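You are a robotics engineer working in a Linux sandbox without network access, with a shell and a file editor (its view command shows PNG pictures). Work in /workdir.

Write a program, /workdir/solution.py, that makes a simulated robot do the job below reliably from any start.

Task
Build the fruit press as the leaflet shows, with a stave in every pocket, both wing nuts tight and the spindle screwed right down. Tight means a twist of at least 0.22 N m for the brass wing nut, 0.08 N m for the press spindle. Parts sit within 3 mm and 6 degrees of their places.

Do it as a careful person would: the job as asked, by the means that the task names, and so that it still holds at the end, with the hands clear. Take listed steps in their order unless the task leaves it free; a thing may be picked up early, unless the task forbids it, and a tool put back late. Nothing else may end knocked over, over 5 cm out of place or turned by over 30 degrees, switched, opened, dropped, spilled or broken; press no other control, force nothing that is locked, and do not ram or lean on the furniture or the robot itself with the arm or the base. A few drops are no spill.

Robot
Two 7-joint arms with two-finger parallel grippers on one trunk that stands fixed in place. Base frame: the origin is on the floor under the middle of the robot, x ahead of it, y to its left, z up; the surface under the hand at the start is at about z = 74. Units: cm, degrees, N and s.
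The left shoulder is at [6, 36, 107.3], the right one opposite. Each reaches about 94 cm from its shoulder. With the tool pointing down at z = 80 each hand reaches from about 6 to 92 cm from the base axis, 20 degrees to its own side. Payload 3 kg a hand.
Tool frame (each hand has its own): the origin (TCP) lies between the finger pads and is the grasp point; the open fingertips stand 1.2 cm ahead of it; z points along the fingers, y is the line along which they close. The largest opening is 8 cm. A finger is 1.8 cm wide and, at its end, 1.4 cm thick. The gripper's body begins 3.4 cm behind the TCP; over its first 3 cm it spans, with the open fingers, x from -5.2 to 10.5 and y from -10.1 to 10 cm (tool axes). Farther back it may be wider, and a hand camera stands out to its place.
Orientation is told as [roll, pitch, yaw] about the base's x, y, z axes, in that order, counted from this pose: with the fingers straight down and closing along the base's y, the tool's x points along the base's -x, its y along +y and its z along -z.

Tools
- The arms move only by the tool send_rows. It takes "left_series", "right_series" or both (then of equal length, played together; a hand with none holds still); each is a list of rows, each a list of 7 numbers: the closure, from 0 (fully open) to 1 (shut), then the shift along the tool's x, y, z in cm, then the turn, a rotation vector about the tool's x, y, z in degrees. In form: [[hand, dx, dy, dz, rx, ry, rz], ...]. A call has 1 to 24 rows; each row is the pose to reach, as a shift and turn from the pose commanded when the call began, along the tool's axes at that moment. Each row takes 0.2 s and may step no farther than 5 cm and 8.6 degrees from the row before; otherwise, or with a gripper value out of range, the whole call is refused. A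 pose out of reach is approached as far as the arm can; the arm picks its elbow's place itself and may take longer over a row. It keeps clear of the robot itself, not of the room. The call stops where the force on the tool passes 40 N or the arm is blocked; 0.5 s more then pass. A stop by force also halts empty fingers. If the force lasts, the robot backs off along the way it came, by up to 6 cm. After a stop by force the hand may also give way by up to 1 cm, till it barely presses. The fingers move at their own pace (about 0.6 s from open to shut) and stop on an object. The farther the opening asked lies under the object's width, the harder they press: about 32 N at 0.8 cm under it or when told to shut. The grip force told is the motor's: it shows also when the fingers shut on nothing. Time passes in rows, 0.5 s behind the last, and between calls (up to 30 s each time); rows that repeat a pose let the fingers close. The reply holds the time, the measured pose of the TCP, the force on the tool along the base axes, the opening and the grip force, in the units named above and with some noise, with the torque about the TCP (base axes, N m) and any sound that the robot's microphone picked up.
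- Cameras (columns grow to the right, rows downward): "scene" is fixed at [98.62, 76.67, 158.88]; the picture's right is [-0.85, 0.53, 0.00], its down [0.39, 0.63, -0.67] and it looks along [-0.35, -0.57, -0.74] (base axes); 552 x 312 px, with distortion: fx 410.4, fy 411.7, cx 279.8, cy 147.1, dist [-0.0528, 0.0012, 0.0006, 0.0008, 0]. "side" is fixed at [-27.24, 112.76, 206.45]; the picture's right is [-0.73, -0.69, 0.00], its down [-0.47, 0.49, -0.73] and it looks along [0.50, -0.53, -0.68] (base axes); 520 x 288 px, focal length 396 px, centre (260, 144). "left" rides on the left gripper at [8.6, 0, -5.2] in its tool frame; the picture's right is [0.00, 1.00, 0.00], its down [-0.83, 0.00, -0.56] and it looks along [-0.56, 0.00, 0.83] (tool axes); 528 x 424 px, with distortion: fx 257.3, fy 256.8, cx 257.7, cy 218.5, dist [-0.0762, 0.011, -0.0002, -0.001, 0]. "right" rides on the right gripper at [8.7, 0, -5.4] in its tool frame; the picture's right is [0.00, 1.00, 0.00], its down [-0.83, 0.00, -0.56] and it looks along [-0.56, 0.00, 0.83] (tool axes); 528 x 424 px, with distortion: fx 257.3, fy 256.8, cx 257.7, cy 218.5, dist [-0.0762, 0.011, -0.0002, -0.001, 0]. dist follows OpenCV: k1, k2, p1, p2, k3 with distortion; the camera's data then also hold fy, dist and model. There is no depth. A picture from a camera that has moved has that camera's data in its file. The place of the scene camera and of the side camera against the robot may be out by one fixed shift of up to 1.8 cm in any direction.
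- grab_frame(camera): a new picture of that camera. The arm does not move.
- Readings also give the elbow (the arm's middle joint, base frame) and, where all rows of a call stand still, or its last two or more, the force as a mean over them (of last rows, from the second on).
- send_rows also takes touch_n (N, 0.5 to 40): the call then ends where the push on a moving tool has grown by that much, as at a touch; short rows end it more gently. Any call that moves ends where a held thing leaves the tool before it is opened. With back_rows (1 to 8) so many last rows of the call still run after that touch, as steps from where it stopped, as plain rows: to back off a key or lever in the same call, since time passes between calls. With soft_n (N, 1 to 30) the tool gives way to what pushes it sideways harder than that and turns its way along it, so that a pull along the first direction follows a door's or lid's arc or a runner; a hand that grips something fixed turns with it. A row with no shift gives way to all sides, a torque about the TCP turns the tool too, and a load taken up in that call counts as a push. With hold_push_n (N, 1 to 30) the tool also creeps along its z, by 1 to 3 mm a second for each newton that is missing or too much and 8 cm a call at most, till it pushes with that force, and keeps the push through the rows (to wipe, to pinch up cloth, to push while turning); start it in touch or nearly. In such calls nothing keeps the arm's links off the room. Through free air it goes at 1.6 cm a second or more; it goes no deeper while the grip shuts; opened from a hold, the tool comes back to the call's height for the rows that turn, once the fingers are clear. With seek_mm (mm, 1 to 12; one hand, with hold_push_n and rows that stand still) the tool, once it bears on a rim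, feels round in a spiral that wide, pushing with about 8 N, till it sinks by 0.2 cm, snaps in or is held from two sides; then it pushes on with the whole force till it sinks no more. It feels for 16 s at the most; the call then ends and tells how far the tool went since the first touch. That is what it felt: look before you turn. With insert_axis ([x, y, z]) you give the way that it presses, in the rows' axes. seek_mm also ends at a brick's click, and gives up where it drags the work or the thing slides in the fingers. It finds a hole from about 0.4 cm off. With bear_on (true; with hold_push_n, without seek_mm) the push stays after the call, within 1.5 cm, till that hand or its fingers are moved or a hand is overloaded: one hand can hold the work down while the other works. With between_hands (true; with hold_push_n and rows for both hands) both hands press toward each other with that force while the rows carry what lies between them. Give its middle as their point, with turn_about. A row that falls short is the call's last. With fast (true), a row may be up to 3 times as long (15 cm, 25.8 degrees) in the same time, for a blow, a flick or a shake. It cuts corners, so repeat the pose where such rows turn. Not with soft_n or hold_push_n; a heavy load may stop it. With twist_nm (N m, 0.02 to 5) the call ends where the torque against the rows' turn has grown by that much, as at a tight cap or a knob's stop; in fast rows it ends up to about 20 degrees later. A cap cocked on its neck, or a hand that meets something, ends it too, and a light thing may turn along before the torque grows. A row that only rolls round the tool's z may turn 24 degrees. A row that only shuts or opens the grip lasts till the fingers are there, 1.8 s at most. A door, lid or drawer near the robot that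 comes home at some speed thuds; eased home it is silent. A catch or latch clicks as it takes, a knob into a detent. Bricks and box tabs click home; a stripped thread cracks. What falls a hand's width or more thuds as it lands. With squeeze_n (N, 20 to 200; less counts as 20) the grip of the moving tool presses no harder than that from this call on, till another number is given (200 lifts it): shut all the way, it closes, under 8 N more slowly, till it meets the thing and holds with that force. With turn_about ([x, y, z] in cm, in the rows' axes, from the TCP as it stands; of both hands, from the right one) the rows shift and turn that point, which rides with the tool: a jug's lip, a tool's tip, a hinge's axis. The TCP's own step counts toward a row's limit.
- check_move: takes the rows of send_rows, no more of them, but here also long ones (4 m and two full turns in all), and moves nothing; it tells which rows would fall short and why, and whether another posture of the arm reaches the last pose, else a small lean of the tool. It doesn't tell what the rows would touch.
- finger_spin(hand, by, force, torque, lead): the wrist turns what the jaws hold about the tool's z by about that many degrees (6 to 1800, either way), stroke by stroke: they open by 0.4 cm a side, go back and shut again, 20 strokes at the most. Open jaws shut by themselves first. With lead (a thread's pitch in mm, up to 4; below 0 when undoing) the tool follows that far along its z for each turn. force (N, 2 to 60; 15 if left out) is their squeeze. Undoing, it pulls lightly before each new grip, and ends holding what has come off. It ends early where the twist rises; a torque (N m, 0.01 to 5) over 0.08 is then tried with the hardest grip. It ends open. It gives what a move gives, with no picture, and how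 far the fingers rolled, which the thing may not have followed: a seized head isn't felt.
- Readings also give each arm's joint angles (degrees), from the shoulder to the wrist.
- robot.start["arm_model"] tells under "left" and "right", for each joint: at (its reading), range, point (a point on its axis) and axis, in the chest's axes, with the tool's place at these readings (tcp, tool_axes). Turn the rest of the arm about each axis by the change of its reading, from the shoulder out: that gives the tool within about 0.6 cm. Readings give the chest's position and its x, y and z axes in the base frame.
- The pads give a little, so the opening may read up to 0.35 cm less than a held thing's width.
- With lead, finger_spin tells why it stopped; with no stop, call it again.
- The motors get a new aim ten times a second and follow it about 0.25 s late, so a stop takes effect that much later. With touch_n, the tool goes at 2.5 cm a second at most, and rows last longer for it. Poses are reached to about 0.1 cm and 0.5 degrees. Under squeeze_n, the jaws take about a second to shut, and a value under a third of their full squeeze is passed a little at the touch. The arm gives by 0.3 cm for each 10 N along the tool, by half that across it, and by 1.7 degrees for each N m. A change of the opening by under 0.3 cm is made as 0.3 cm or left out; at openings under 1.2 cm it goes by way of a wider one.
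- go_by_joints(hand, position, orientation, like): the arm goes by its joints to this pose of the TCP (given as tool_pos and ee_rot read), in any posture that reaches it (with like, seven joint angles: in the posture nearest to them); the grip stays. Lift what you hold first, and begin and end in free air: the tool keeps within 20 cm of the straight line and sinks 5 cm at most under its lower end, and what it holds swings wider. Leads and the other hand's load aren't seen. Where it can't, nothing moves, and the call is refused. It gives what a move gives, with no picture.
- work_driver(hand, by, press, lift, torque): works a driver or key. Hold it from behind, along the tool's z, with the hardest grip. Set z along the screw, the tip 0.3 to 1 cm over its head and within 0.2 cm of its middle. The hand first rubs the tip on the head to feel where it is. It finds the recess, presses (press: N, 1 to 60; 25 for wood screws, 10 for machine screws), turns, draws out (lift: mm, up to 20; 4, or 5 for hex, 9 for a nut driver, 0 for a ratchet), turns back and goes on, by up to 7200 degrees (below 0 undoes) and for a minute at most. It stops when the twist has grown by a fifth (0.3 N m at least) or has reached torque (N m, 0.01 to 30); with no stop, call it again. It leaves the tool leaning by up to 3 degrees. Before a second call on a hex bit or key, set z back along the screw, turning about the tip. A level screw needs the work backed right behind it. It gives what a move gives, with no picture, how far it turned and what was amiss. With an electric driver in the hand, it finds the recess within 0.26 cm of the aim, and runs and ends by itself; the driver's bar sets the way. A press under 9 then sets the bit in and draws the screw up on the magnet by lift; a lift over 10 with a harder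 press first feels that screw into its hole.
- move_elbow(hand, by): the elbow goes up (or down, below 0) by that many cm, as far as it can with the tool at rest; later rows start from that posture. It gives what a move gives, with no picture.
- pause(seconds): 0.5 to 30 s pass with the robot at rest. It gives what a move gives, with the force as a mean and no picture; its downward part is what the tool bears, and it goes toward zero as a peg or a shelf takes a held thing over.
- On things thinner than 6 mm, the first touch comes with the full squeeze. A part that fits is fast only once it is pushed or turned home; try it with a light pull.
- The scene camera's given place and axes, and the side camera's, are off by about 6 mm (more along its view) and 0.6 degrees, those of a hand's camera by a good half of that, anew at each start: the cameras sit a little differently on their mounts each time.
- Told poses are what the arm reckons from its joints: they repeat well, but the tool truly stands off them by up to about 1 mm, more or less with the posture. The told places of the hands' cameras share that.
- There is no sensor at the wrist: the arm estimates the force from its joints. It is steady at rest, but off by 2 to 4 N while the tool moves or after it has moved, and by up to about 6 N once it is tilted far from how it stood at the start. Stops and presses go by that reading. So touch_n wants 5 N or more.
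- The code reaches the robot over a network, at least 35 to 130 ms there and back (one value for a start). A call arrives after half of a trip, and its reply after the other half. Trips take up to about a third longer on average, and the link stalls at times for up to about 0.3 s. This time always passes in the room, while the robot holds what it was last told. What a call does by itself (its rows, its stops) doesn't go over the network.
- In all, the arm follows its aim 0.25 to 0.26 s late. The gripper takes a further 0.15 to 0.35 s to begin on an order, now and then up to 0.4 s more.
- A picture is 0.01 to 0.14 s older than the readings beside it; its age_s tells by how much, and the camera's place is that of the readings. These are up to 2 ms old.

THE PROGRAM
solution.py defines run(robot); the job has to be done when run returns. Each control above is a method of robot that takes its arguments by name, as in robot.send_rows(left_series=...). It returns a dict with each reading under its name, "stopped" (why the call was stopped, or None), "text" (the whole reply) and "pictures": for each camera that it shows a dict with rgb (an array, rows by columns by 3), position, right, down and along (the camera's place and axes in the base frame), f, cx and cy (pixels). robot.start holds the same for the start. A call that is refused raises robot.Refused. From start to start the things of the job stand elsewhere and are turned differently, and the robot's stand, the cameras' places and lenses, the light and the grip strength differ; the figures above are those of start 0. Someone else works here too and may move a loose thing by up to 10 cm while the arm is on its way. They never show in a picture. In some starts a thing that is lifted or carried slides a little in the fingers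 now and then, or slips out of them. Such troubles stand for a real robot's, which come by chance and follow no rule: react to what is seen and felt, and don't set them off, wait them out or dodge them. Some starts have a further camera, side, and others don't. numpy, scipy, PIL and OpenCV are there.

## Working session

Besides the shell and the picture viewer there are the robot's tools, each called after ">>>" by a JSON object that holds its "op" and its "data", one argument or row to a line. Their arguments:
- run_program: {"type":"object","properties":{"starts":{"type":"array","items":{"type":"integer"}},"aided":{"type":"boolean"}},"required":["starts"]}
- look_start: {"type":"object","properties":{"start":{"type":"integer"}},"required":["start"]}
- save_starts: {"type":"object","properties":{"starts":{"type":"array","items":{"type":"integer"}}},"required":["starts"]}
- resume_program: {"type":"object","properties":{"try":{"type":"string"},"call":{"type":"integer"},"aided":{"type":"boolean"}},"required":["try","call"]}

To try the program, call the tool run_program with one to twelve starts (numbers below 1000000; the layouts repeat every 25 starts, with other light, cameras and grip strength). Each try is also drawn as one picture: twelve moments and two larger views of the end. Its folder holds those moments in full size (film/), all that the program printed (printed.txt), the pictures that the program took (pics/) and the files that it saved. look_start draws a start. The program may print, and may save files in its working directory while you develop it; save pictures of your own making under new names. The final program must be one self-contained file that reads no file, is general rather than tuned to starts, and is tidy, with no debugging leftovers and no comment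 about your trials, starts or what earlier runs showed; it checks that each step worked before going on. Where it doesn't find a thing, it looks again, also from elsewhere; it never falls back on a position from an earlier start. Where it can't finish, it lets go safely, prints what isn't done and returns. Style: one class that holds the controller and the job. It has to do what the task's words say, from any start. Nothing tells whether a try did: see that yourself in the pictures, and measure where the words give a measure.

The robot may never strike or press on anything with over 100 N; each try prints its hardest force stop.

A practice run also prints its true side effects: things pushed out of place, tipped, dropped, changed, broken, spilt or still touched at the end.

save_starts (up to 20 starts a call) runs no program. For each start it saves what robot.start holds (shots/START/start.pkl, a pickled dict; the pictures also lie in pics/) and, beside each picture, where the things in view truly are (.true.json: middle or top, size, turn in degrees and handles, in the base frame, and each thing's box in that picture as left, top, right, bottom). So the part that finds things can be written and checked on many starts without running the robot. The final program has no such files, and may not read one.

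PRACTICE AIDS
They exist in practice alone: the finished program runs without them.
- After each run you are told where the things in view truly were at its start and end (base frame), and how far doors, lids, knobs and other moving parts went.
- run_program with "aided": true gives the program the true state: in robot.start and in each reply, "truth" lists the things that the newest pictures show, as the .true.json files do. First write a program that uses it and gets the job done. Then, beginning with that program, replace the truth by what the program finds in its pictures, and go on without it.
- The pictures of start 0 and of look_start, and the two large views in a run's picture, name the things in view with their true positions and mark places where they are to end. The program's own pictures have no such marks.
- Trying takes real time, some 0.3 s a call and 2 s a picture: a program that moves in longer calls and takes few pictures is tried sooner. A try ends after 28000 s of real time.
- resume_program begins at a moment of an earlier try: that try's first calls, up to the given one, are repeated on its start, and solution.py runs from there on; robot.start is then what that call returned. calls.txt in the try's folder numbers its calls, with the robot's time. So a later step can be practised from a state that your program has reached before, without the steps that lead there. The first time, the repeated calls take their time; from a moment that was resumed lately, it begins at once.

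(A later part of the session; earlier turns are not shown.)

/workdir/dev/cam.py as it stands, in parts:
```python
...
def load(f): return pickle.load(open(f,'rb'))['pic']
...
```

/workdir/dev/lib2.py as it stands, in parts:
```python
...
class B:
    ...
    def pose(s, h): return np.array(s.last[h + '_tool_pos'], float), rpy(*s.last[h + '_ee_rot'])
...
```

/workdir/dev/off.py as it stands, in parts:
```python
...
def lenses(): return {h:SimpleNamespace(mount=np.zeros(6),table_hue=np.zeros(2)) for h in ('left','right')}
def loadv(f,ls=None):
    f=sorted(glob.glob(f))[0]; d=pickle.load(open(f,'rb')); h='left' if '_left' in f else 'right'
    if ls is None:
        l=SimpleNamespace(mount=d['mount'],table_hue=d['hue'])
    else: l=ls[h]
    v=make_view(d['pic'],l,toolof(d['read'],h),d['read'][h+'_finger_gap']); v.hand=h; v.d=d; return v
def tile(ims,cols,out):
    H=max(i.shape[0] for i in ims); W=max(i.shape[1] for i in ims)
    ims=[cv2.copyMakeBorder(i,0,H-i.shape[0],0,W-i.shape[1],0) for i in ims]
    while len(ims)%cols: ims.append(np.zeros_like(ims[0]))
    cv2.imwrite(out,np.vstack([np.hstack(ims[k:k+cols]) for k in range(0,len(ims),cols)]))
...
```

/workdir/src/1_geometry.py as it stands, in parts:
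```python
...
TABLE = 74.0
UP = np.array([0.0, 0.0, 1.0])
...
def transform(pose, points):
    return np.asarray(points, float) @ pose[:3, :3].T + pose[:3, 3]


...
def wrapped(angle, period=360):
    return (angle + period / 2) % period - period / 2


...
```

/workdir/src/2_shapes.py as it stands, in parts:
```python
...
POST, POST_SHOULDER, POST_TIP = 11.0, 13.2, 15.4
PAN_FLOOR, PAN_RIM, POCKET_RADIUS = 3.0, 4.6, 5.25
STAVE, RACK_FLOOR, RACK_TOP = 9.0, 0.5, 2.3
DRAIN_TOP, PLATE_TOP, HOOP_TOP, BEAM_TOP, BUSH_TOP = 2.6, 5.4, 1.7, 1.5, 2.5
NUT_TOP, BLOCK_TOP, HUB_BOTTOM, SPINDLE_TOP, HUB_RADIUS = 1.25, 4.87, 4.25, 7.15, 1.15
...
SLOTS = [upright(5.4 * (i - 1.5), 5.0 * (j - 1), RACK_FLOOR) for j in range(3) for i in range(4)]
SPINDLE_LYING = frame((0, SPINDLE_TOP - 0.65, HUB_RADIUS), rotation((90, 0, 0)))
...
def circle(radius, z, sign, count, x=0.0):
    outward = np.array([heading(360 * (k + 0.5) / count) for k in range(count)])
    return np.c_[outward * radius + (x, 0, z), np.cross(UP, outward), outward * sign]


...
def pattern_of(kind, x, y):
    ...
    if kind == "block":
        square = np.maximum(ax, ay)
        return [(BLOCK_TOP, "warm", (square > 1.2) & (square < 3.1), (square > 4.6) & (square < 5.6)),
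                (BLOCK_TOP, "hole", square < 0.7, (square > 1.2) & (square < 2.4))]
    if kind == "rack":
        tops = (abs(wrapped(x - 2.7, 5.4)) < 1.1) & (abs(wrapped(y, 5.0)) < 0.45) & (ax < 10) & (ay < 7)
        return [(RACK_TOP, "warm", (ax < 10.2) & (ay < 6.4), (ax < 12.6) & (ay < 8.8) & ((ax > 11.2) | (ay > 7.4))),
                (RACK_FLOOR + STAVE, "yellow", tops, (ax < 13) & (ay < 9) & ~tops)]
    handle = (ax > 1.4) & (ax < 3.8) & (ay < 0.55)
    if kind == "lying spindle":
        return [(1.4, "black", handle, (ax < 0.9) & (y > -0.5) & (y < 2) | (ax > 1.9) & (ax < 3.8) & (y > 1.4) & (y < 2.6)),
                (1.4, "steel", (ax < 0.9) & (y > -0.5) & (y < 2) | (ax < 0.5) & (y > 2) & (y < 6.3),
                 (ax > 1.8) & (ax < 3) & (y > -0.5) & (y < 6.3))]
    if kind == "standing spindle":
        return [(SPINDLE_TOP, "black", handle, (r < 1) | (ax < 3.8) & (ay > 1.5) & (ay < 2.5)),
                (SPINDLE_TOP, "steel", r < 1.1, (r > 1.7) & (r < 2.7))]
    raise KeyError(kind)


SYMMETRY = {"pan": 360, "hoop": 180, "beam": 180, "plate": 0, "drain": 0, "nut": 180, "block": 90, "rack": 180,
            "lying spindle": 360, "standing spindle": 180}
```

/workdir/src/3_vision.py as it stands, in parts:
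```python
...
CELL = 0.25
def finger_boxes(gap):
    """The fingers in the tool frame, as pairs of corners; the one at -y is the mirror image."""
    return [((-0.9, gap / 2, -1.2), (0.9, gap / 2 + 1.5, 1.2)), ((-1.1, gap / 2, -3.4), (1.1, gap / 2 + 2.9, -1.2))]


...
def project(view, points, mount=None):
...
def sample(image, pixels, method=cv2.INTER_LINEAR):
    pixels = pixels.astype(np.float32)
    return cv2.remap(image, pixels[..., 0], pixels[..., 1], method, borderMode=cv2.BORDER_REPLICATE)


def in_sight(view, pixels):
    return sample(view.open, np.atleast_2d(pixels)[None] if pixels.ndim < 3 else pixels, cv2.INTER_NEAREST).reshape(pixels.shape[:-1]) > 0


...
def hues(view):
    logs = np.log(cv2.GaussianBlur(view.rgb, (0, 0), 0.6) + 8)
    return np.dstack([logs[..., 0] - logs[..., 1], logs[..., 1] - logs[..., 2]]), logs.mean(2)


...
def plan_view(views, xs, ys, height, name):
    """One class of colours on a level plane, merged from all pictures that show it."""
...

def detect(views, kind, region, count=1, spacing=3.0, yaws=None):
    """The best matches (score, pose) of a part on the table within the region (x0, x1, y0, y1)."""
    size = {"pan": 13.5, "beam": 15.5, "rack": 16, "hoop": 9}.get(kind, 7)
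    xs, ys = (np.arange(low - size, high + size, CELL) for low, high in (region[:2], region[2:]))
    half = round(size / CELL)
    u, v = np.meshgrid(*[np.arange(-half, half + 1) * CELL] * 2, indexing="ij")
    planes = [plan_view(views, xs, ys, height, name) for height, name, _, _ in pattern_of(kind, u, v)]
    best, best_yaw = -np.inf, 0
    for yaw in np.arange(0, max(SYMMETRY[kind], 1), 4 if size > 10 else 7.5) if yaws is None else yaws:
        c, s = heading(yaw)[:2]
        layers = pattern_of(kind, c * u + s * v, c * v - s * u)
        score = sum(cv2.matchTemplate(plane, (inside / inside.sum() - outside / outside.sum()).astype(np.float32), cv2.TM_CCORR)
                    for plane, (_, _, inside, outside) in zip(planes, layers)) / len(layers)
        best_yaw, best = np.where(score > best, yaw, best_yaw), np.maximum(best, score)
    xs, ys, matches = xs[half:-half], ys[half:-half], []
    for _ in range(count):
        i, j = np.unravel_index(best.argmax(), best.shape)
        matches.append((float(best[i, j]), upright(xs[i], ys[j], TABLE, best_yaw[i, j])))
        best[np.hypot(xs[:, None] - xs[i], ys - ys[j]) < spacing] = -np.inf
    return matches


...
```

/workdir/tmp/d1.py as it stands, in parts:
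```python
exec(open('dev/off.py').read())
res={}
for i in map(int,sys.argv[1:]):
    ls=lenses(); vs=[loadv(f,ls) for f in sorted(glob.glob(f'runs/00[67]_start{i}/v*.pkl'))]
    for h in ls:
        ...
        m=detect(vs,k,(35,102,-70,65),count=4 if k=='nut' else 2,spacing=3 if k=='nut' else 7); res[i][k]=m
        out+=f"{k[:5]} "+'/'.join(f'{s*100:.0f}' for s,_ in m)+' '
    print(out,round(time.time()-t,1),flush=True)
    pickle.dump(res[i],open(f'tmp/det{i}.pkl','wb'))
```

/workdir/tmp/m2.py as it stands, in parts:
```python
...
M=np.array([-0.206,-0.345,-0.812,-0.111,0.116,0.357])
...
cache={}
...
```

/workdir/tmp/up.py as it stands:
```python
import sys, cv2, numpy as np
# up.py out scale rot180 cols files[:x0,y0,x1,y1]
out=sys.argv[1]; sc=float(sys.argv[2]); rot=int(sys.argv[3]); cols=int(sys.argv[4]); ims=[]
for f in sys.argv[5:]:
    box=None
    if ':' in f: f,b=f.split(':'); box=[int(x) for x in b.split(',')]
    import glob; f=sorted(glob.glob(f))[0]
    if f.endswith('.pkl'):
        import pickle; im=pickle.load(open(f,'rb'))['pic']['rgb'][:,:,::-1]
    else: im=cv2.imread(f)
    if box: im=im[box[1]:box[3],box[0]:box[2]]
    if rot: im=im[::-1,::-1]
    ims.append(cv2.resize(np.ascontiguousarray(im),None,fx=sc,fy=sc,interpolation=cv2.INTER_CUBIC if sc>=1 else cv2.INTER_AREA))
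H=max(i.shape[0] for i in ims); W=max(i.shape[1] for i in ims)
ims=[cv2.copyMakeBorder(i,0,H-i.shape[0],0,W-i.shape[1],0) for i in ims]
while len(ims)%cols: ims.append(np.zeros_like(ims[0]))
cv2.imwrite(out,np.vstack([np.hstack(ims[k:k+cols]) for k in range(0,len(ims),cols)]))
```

```bash
cd /workdir; python3 - <<'E'
s=open('src/2_shapes.py').read()
s=s.replace('''    handle = (ax > 1.4)''','''    if kind == "leaflet":
        return [(0.5, "light", (x > 0.5) & (x < 2) & (ay < 20.5), (x > -3) & (x < -1) & (ay < 20.5) | (x > 0) & (x < 2) & (ay > 22) & (ay < 25))]
    handle = (ax > 1.4)''')
s=s.replace('''"lying spindle": 360, "standing spindle": 180}
''','''"lying spindle": 360, "standing spindle": 180}


def box_points(low, high, spacing=0.18):
    grid = np.stack(np.meshgrid(*[np.linspace(a, b, math.ceil((b - a) / spacing) + 1) for a, b in zip(low, high)]), -1).reshape(-1, 3)
    return grid[(np.isclose(grid, low) | np.isclose(grid, high)).any(1)]


def tube_points(inner, outer, bottom, top, x=0.0, spacing=0.18):
    def ring(radius, z):
        angles = np.linspace(0, 2 * np.pi, math.ceil(2 * np.pi * radius / spacing) + 2)
        return np.c_[x + radius * np.cos(angles), radius * np.sin(angles), np.full(len(angles), z)]
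    return np.vstack([ring(r, z) for r in np.linspace(inner, outer, math.ceil((outer - inner) / spacing) + 1) for z in (bottom, top)]
                     + [ring(outer, z) for z in np.arange(bottom, top, spacing)])


SOLIDS = {name: np.vstack(pieces) for name, pieces in {
    "pan": [tube_points(4.45, 7.6, 0, PAN_RIM), tube_points(0, 4.45, 0, PAN_FLOOR), box_points((-1, 7, 2), (1, 10.1, 4)),
            box_points((-12.8, -1.9, 0), (12.8, 1.9, 2.6))]
    + [tube_points(0, r, 2.6, top, x) for x in (POST, -POST) for r, top in ((0.9, POST_SHOULDER), (0.4, POST_TIP))],
    "drain": [tube_points(0, 4.35, 0, 0.4), tube_points(0, 1.8, 0, DRAIN_TOP)],
    "plate": [tube_points(0, 4.55, 0, 1.4), tube_points(0, 1.2, 0, PLATE_TOP)],
    "hoop": [tube_points(4.85, 6.4, 0, HOOP_TOP)] + [box_points((x - 1, -1, 0), (x + 1, 1, HOOP_TOP)) for x in (7.35, -7.35)],
    "beam": [box_points((-12.5, -1.6, 0), (12.5, 1.6, BEAM_TOP)), tube_points(0, 1.5, 0, BUSH_TOP)],
    "nut": [tube_points(0, 0.75, 0, NUT_TOP), box_points((-1.75, -0.25, 0.5), (1.75, 0.25, 2.1))],
    "block": [box_points((-3.2, -3.2, 0), (3.2, 3.2, BLOCK_TOP))],
    "rack": [box_points((-10.4, -6.6, 0), (10.4, 6.6, RACK_TOP))],
    "stave": [box_points((-1.1, -0.45, 0), (1.1, 0.45, STAVE))],
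    "spindle": [tube_points(0, 0.62, 0, HUB_BOTTOM), tube_points(0, HUB_RADIUS, HUB_BOTTOM, SPINDLE_TOP),
                box_points((-3.9, -0.6, SPINDLE_TOP - 1.25), (3.9, 0.6, SPINDLE_TOP))],
    "leaflet": [np.array([(x, y, min(1.8 * x, 28)) for x in np.arange(0, 18, 0.18) for y in np.arange(-21.5, 21.5, 0.18)])],
}.items()}
''')
open('src/2_shapes.py','w').write(s)
s=open('src/3_vision.py').read()
s=s.replace('''def detect(views, kind, region, count=1, spacing=3.0, yaws=None):
    """The best matches (score, pose) of a part on the table within the region (x0, x1, y0, y1)."""
    size = {"pan": 13.5, "beam": 15.5, "rack": 16, "hoop": 9}.get(kind, 7)''','''def detect(views, kind, region, count=1, allowed=None, yaws=None):
    """The best matches (score, pose) of a part on the table, within the region (x0, x1, y0, y1) and where allowed."""
    size = {"pan": 13.5, "beam": 15.5, "rack": 16, "hoop": 9, "leaflet": 25}.get(kind, 7)''')
s=s.replace('''    for _ in range(count):
        i, j''','''    if allowed is not None:
        best[~allowed(np.stack(np.meshgrid(xs, ys, indexing="ij"), -1))] = -np.inf
    for _ in range(count):
        i, j''').replace("< spacing] = -np.inf","< 3] = -np.inf")
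s=s.replace('''            "hole":''','''            "light": light.astype(np.float32), "hole":''')
s+='''
def table_front(views):
    """The x of the table's near edge, before which the tiled floor shows."""
    xs = np.arange(25, 75, CELL)
    floor = np.median(plan_view(views, xs, np.arange(-35, 35, 1.0), 0, "warm"), axis=1) > 0.4
    return xs[np.cumsum(np.where(floor, 1.0, -1.0) * (np.cumsum(floor) > 0)).argmax()]

'''
open('src/3_vision.py','w').write(s)
E
cat > src/4_room.py <<'E'

# ---------------------------------------------------------------- room for the hands

SHOULDERS = {"left": np.array([6.0, 36.0, 107.3]), "right": np.array([6.0, -36.0, 107.3])}
WRIST_MIDDLE, WRIST_RANGE = {"left": -45.0, "right": 45.0}, 152.0
WRIST_REACH = 71.3
MAP_CORNER, MAP_CELL, MAP_SHAPE = np.array([10.0, -95.0]), 0.2, (600, 950)
HAND = np.vstack([box_points((-2, -10.1, -5), (2, 10.1, -3.4), 0.55), box_points((-3.2, -10.1, -10), (3.2, 10.1, -5), 0.8),
                  box_points((-5.2, -3, -8), (-3.2, 3, -4.2), 0.7), box_points((3, -2.3, -9), (8.5, 2.3, -5), 0.7),
                  box_points((8.5, -2.3, -8), (10.6, 2.3, -4), 0.6), tube_points(4.6, 4.6, -26, -10, spacing=1.2)])


def cells(points):
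    index = np.rint((points[..., :2] - MAP_CORNER) / MAP_CELL).astype(int)
    return index[..., 0].clip(0, MAP_SHAPE[0] - 1), index[..., 1].clip(0, MAP_SHAPE[1] - 1)


def terrain_of(things):
    """Maps of the table: the things' heights with a slim and with a wide margin, and the distance to the nearest."""
    height = np.zeros(MAP_SHAPE, np.float32)
    for thing in things:
        points = transform(thing.pose, SOLIDS[thing.kind])
        np.maximum.at(height, cells(points), points[:, 2])
    slim, wide = (cv2.dilate(height, cv2.getStructuringElement(cv2.MORPH_ELLIPSE, (n, n))) for n in (3, 15))
    return SimpleNamespace(slim=np.maximum(slim, TABLE), wide=wide,
                           distance=cv2.distanceTransform(np.uint8(slim == 0), cv2.DIST_L2, 5) * MAP_CELL)


def wrist_of(hand, tool):
    """Where the wrist stands for a tool pose, and how far its last joint is from the middle of its range."""
    along = tool[:3, 2]
    flange = tool[:3, 3] - 20.7 * along
    outward = flange - SHOULDERS[hand]
    outward -= along * (outward @ along)
    outward /= np.linalg.norm(outward)
    roll = math.degrees(math.atan2(np.cross(outward, tool[:3, 0]) @ along, -outward @ tool[:3, 0]))
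    return flange - 8.8 * outward, wrapped(roll - WRIST_MIDDLE[hand])


def slack(hand, tool):
    """How much farther the arm could stretch at a tool pose; below 0 where it can't take the pose."""
    wrist, roll = wrist_of(hand, tool)
    stretch = np.linalg.norm(wrist - SHOULDERS[hand])
    return WRIST_REACH - stretch if abs(roll) < WRIST_RANGE and stretch > 24 else -99.0


def arm_points(hand, tool, gap, cache={}):
    """Points on the fingers, the hand and the underside of the wrist and forearm."""
    key = round(gap, 1)
    if key not in cache:
        finger = np.vstack([box_points(low, high, 0.45) for low, high in finger_boxes(key)])
        cache[key] = np.vstack([finger, finger * (1, -1, 1), HAND])
    wrist = wrist_of(hand, tool)[0]
    back = (SHOULDERS[hand] - wrist) / np.linalg.norm(SHOULDERS[hand] - wrist)
    along, across = (grid.reshape(-1, 1) for grid in np.meshgrid(np.arange(-4, 25.0), np.arange(-8, 9.0)))
    return np.vstack([transform(tool, cache[key]), wrist + along * back + across * np.cross(UP, back) - 5 * UP])


def awkwardness(hand, tool, gap, terrain):
    """A cost for putting the hand there from above: high when stretched or close to things, infinite when it can't."""
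    spare = slack(hand, tool)
    if spare < 0:
        return math.inf
    points = arm_points(hand, tool, gap)
    at = cells(points)
    if (points[:, 2] - terrain.slim[at]).min() < 0.12:
        return math.inf
    near = (points[:, 2] - terrain.wide[at] < 0.6).sum()
    return 0.25 * max(0.0, 4 - spare) + 0.4 * math.log1p(near) + 0.5 * (wrist_of(hand, tool)[1] / WRIST_RANGE) ** 2

E
sed -i '/cKDTree/d' src/1_geometry.py
cat > tmp/d2.py <<'E'
exec(open('dev/off.py').read())
def scene(i):
    ls=lenses(); vs=[loadv(f,ls) for f in sorted(glob.glob(f'runs/00[67]_start{i}/v*.pkl'))]
    for h in ls:
        hs=[]
        for v in vs:
            if v.hand!=h: continue
            P=np.array([(x,y,74) for x in range(60,85) for y in range(-55,55,2)],float); px=project(v,P); ok=in_sight(v,px)
            hs.append(sample(hues(v)[0],px[ok][None])[0])
        ls[h].table_hue=np.median(np.vstack(hs),0)
    return vs
for i in map(int,sys.argv[1:]):
    vs=scene(i); front=table_front(vs); out=f'{i:2d} front {front} '; things={}
    reg=(front+1,103,-72,68)
    for k,room in (('pan',0),('leaflet',0),('beam',1),('hoop',4),('rack',5),('plate',3),('block',2.5),('drain',3.5),('nut',1),('lying spindle',0.1),('standing spindle',0)):
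        T=terrain_of([t for t in things.values() if not('spindle' in k and t.kind=='spindle') and not(k[0]=='s' and t.kind=='block')])
        al=lambda p:T.distance[cells(p)]>=max(room,.01)
        if k=='leaflet': m=detect(vs,k,(things['pan'].pose[0,3]+8,115,-30,45),2,yaws=np.arange(-20,21,2))
        else: m=detect(vs,k,reg,3 if k=='nut' else 2,al)
        out+=f"{k[:5]} "+'/'.join(f'{s*100:.0f}' for s,_ in m)+' '
        for j in range(2 if k=='nut' else 1):
            things[k+('2' if j else '')]=SimpleNamespace(kind=k.split()[-1],pose=m[j][1]@(SPINDLE_LYING if k[:2]=='ly' else np.eye(4)),score=m[j][0])
        if k=='rack':
            for j,s in enumerate(SLOTS): things[f'stave{j}']=SimpleNamespace(kind='stave',pose=m[0][1]@s,score=1)
    print(out,flush=True); pickle.dump((front,things),open(f'tmp/det{i}.pkl','wb'))
    xs=np.arange(112,32,-.3); ys=np.arange(70,-72,-.3); X=np.stack([*np.meshgrid(xs,ys,indexing='ij'),np.full((len(xs),len(ys)),75.2)],-1)
    tot=0;W=1e-12
    for v in vs:
        px=project(v,X); w=in_sight(v,px)/((X-v.told[:3,3])**2).sum(-1)**2; tot=tot+w[...,None]*sample(v.rgb,px); W=W+w
    im=np.ascontiguousarray((tot/W[...,None])[:,:,::-1].astype(np.uint8))
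    for n,t in things.items():
        if t.kind=='stave': continue
        P=transform(t.pose,SOLIDS[t.kind]); M=np.zeros(im.shape[:2],np.uint8); M[np.clip(np.rint((112-P[:,0])/.3).astype(int),0,len(xs)-1),np.clip(np.rint((70-P[:,1])/.3).astype(int),0,len(ys)-1)]=1
        if n[:5]=='stand' and t.score<.55: continue
        cv2.drawContours(im,cv2.findContours(cv2.dilate(M,np.ones((3,3))),cv2.RETR_EXTERNAL,cv2.CHAIN_APPROX_NONE)[0],-1,(0,255,0) if t.kind!='spindle' else (255,0,255),1)
    im[int((112-front)/.3)]=(255,255,0); cv2.putText(im,str(i),(5,20),0,0.7,(0,255,255),2); cv2.imwrite(f'tmp/sc{i}.png',im)
E
(python3 tmp/d2.py 1 2 3 4 5 6 7 8 9 10 11 12 > tmp/o1 2>&1 & python3 tmp/d2.py 13 14 15 16 17 18 19 20 21 22 23 24 > tmp/o2 2>&1; wait); cat tmp/o1 tmp/o2; python3 tmp/up.py tmp/a.png 1 0 4 $(for i in $(seq 1 24); do echo tmp/sc$i.png; done)
```

```text
 1 front 52.25 pan 87/64 leafl 55/48 beam 98/30 hoop 94/37 rack 62/44 plate 65/27 block 84/40 drain 59/32 nut 78/69/33 lying 60/44 stand 36/29 
 2 front 48.0 pan 93/66 leafl 54/49 beam 97/30 hoop 95/41 rack 60/45 plate 58/24 block 85/38 drain 55/39 nut 88/79/13 lying 53/50 stand 38/34 
 3 front 42.75 pan 89/63 leafl 63/50 beam 96/30 hoop 97/43 rack 55/37 plate 62/18 block 89/41 drain 60/45 nut 87/78/17 lying 48/44 stand 52/44 
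 4 front 43.25 pan 79/63 leafl 60/57 beam 88/28 hoop 95/49 rack 53/37 plate 63/22 block 74/38 drain 60/53 nut 47/21/17 lying 48/45 stand 42/39 
 5 front 33.0 pan 85/62 leafl 73/66 beam 99/28 hoop 96/46 rack 61/47 plate 57/17 block 83/36 drain 54/34 nut 83/76/68 lying 63/43 stand 48/36 
 6 front 52.75 pan 75/61 leafl 53/48 beam 95/28 hoop 86/35 rack 54/38 plate 57/24 block 65/46 drain 55/40 nut 76/69/16 lying 50/44 stand 72/33 
 7 front 47.75 pan 88/61 leafl 62/62 beam 98/29 hoop 96/43 rack 63/46 plate 67/27 block 91/44 drain 59/38 nut 82/80/32 lying 55/50 stand 43/39 
 8 front 52.5 pan 87/62 leafl 53/49 beam 98/34 hoop 99/49 rack 52/36 plate 51/17 block 93/43 drain 56/46 nut 74/73/15 lying 69/48 stand 36/35 
 9 front 42.75 pan 80/61 leafl 68/54 beam 93/29 hoop 99/40 rack 56/43 plate 58/22 block 84/40 drain 58/44 nut 72/70/15 lying 46/44 stand 44/33 
10 front 52.75 pan 78/65 leafl 55/48 beam 98/28 hoop 97/51 rack 59/39 plate 54/22 block 89/39 drain 59/38 nut 80/72/23 lying 46/43 stand 34/27 
11 front 57.75 pan 83/60 leafl 67/63 beam 94/29 hoop 95/35 rack 57/39 plate 57/25 block 71/27 drain 61/26 nut 66/57/52 lying 60/36 stand 33/30 
12 front 53.0 pan 94/63 leafl 51/49 beam 94/29 hoop 91/45 rack 61/43 plate 53/24 block 88/41 drain 62/43 nut 71/68/44 lying 60/44 stand 41/39 
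13 front 47.75 pan 84/62 leafl 53/48 beam 95/29 hoop 95/38 rack 61/41 plate 58/21 block 87/49 drain 51/43 nut 85/78/25 lying 48/46 stand 39/36 
14 front 53.0 pan 77/66 leafl 56/49 beam 98/31 hoop 97/45 rack 57/39 plate 57/21 block 91/45 drain 65/48 nut 79/77/15 lying 74/45 stand 31/31 
15 front 48.25 pan 82/61 leafl 56/54 beam 99/29 hoop 94/51 rack 56/37 plate 55/19 block 85/40 drain 58/37 nut 81/69/14 lying 52/43 stand 40/39 
16 front 48.0 pan 92/65 leafl 53/52 beam 97/30 hoop 96/47 rack 56/37 plate 53/23 block 97/42 drain 58/50 nut 77/67/24 lying 47/47 stand 53/38 
17 front 47.5 pan 80/62 leafl 63/57 beam 95/33 hoop 98/45 rack 57/43 plate 62/22 block 84/42 drain 47/47 nut 71/66/19 lying 68/50 stand 38/36 
18 front 52.5 pan 94/63 leafl 55/51 beam 97/32 hoop 97/52 rack 57/37 plate 52/18 block 94/43 drain 58/48 nut 80/78/17 lying 68/45 stand 40/32 
19 front 48.0 pan 84/61 leafl 48/48 beam 89/27 hoop 97/38 rack 55/36 plate 58/19 block 88/46 drain 61/39 nut 74/70/21 lying 69/45 stand 39/36 
20 front 53.25 pan 85/64 leafl 53/50 beam 98/30 hoop 93/46 rack 55/39 plate 53/20 block 88/40 drain 56/29 nut 78/72/15 lying 58/44 stand 42/41 
21 front 53.0 pan 88/64 leafl 52/51 beam 98/31 hoop 94/50 rack 53/33 plate 50/22 block 95/42 drain 55/50 nut 80/76/22 lying 46/45 stand 36/29 
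22 front 47.5 pan 85/62 leafl 51/50 beam 98/29 hoop 94/36 rack 60/45 plate 55/21 block 87/38 drain 55/36 nut 78/75/40 lying 62/51 stand 47/42 
23 front 43.25 pan 88/63 leafl 63/54 beam 98/30 hoop 97/51 rack 53/37 plate 53/22 block 85/39 drain 64/39 nut 83/79/34 lying 59/48 stand 48/43 
24 front 52.5 pan 80/67 leafl 59/53 beam 95/29 hoop 88/46 rack 50/33 plate 59/26 block 84/42 drain 56/41 nut 65/57/17 lying 65/45 stand 37/37 
```

View /workdir/tmp/a.png

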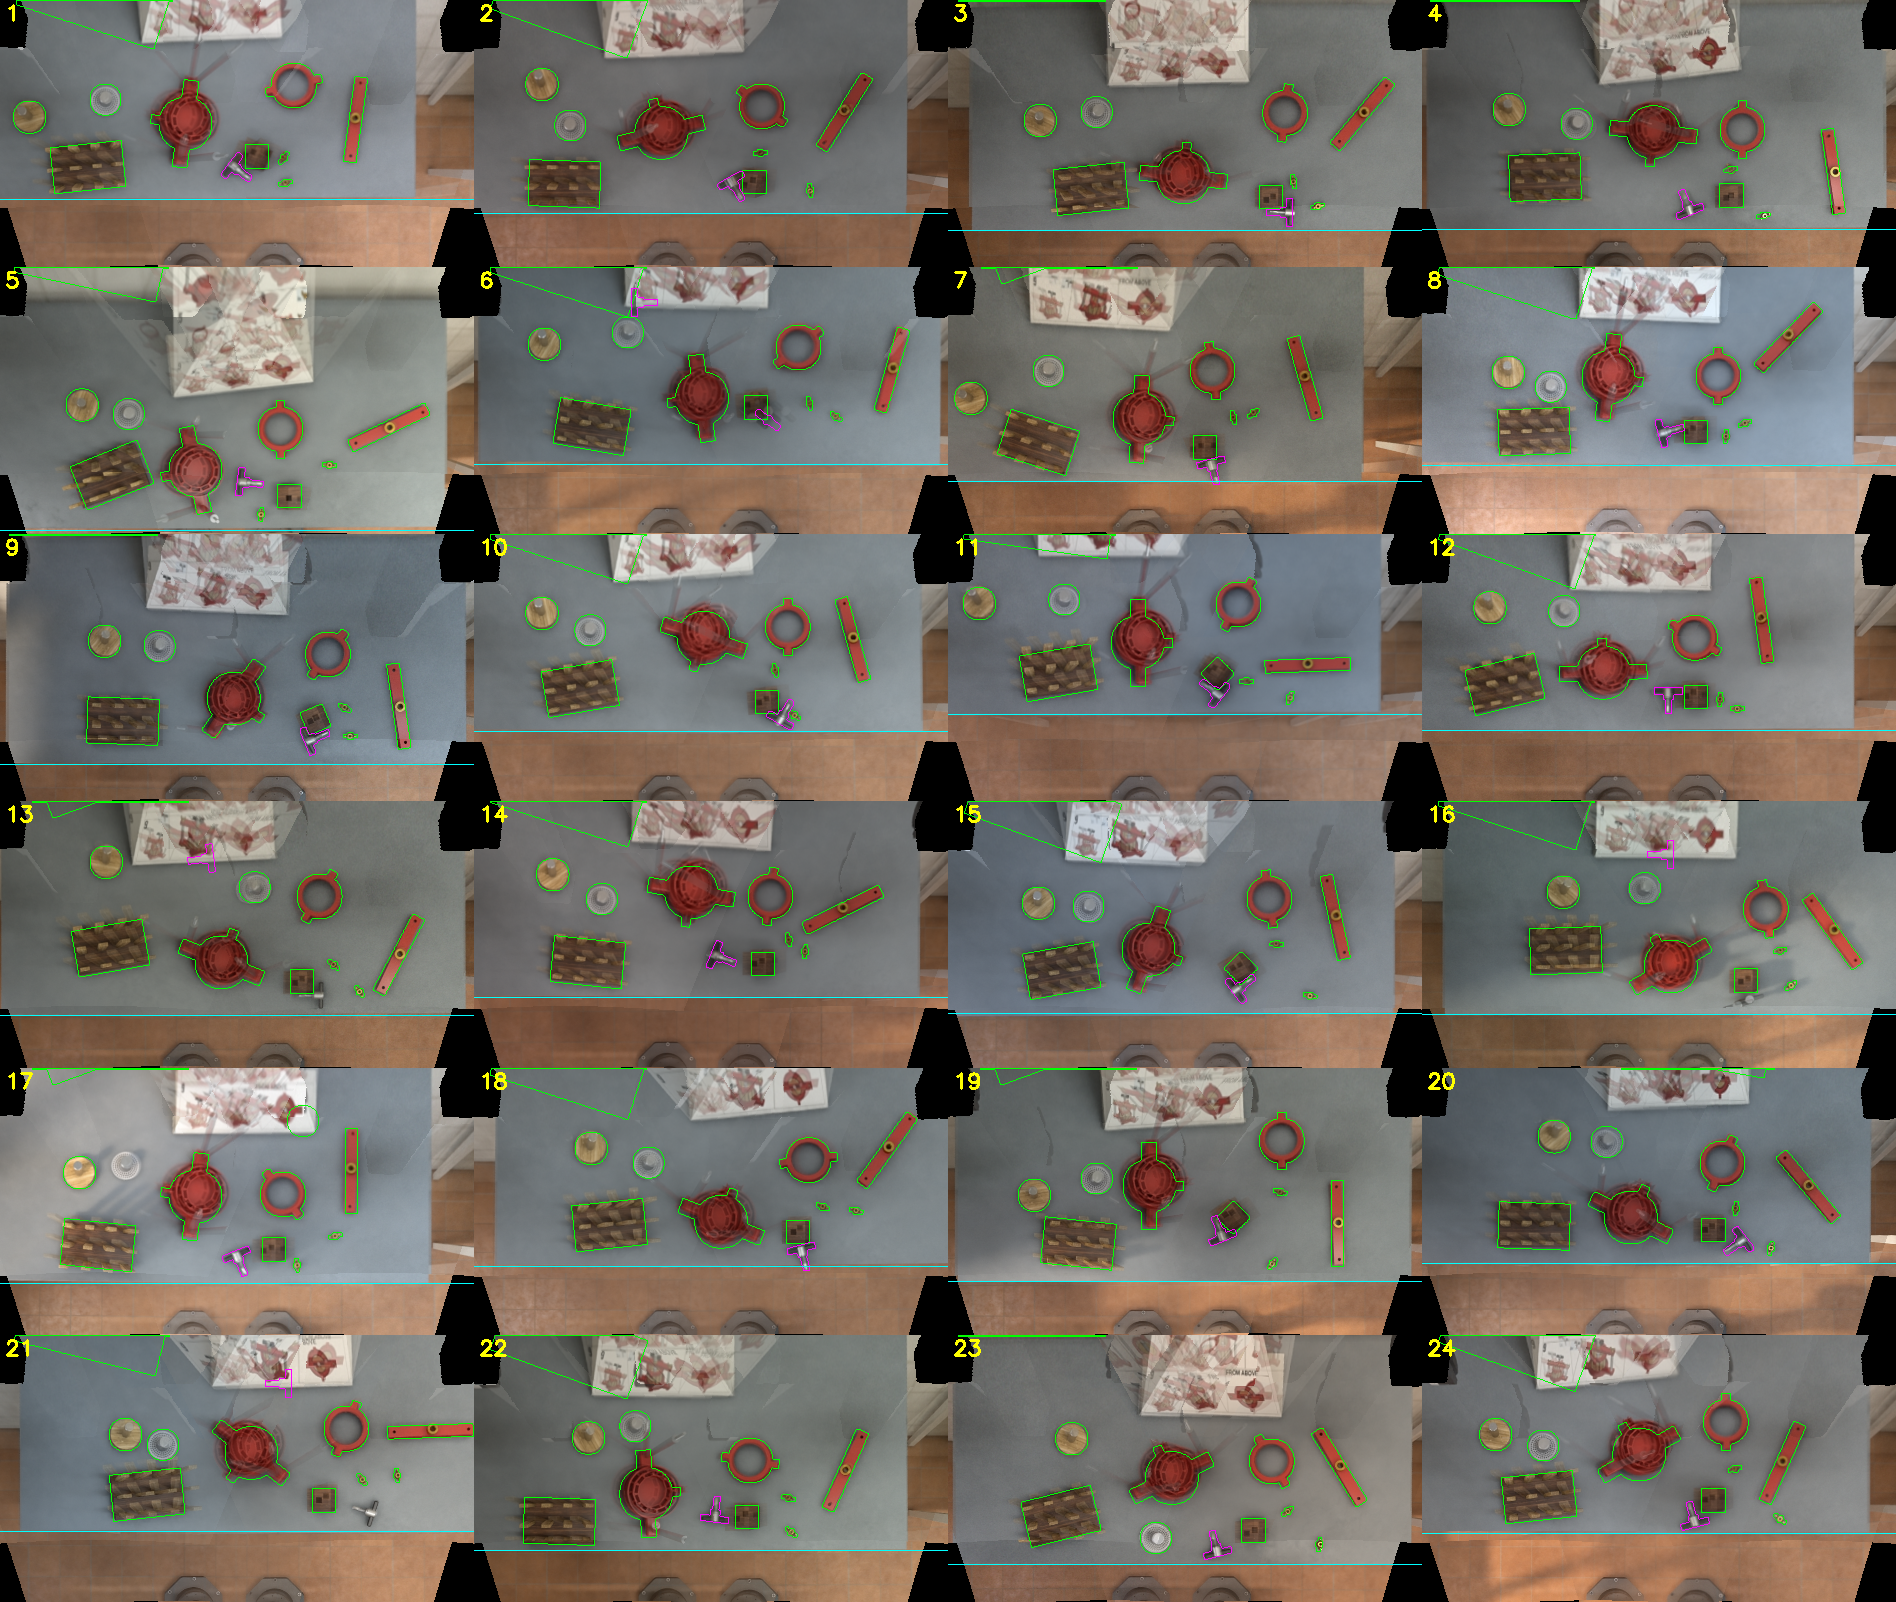

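```bash
cd /workdir; python3 - <<'E'
s=open('src/2_shapes.py').read()
s=s.replace('(0.5, "light",','(0.5, "steel",')
open('src/2_shapes.py','w').write(s)
s=open('src/3_vision.py').read()
s=s.replace('"light": light.astype(np.float32), ','')
open('src/3_vision.py','w').write(s)
E
(python3 tmp/d2.py 1 2 3 4 5 6 7 8 9 10 11 12 > tmp/o1 2>&1 & python3 tmp/d2.py 13 14 15 16 17 18 19 20 21 22 23 24 > tmp/o2 2>&1; wait); cat tmp/o1 tmp/o2 | awk '{print $1,$6,$7,$18,$19,$20,$21,$22,$23,$24,$25}' | column -c 160
cat > tmp/d3.py <<'E'
exec(open('dev/off.py').read())
ims=[]
for i in range(1,25):
    front,th=pickle.load(open(f'tmp/det{i}.pkl','rb')); ls=lenses()
    v=loadv(f'runs/00[67]_start{i}/v002*',ls); t=th['standing spindle'] if th['standing spindle'].score>th['lying spindle'].score else th['lying spindle']
    c=project(v,(th['block'].pose[:3,3]+t.pose[:3,3])/2+UP*2).astype(int)
    im=cv2.resize(v.rgb[:,:,::-1].astype(np.uint8),None,fx=3,fy=3,interpolation=cv2.INTER_CUBIC)
    for u in (project(v,transform(t.pose,[(0,0,0),(3.9,0,6.5),(-3.9,0,6.5)]))+.5)*3: cv2.circle(im,tuple(u.astype(int)),2,(0,255,0),-1)
    im=np.ascontiguousarray(im[max(0,c[1]*3-130):c[1]*3+130,max(0,c[0]*3-145):c[0]*3+145][::-1,::-1]); cv2.putText(im,str(i),(5,20),0,0.7,(0,255,255),2); ims.append(im)
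tile(ims,6,'tmp/a.png')
E
python3 tmp/d3.py
```

```text
bash: column: command not found
```

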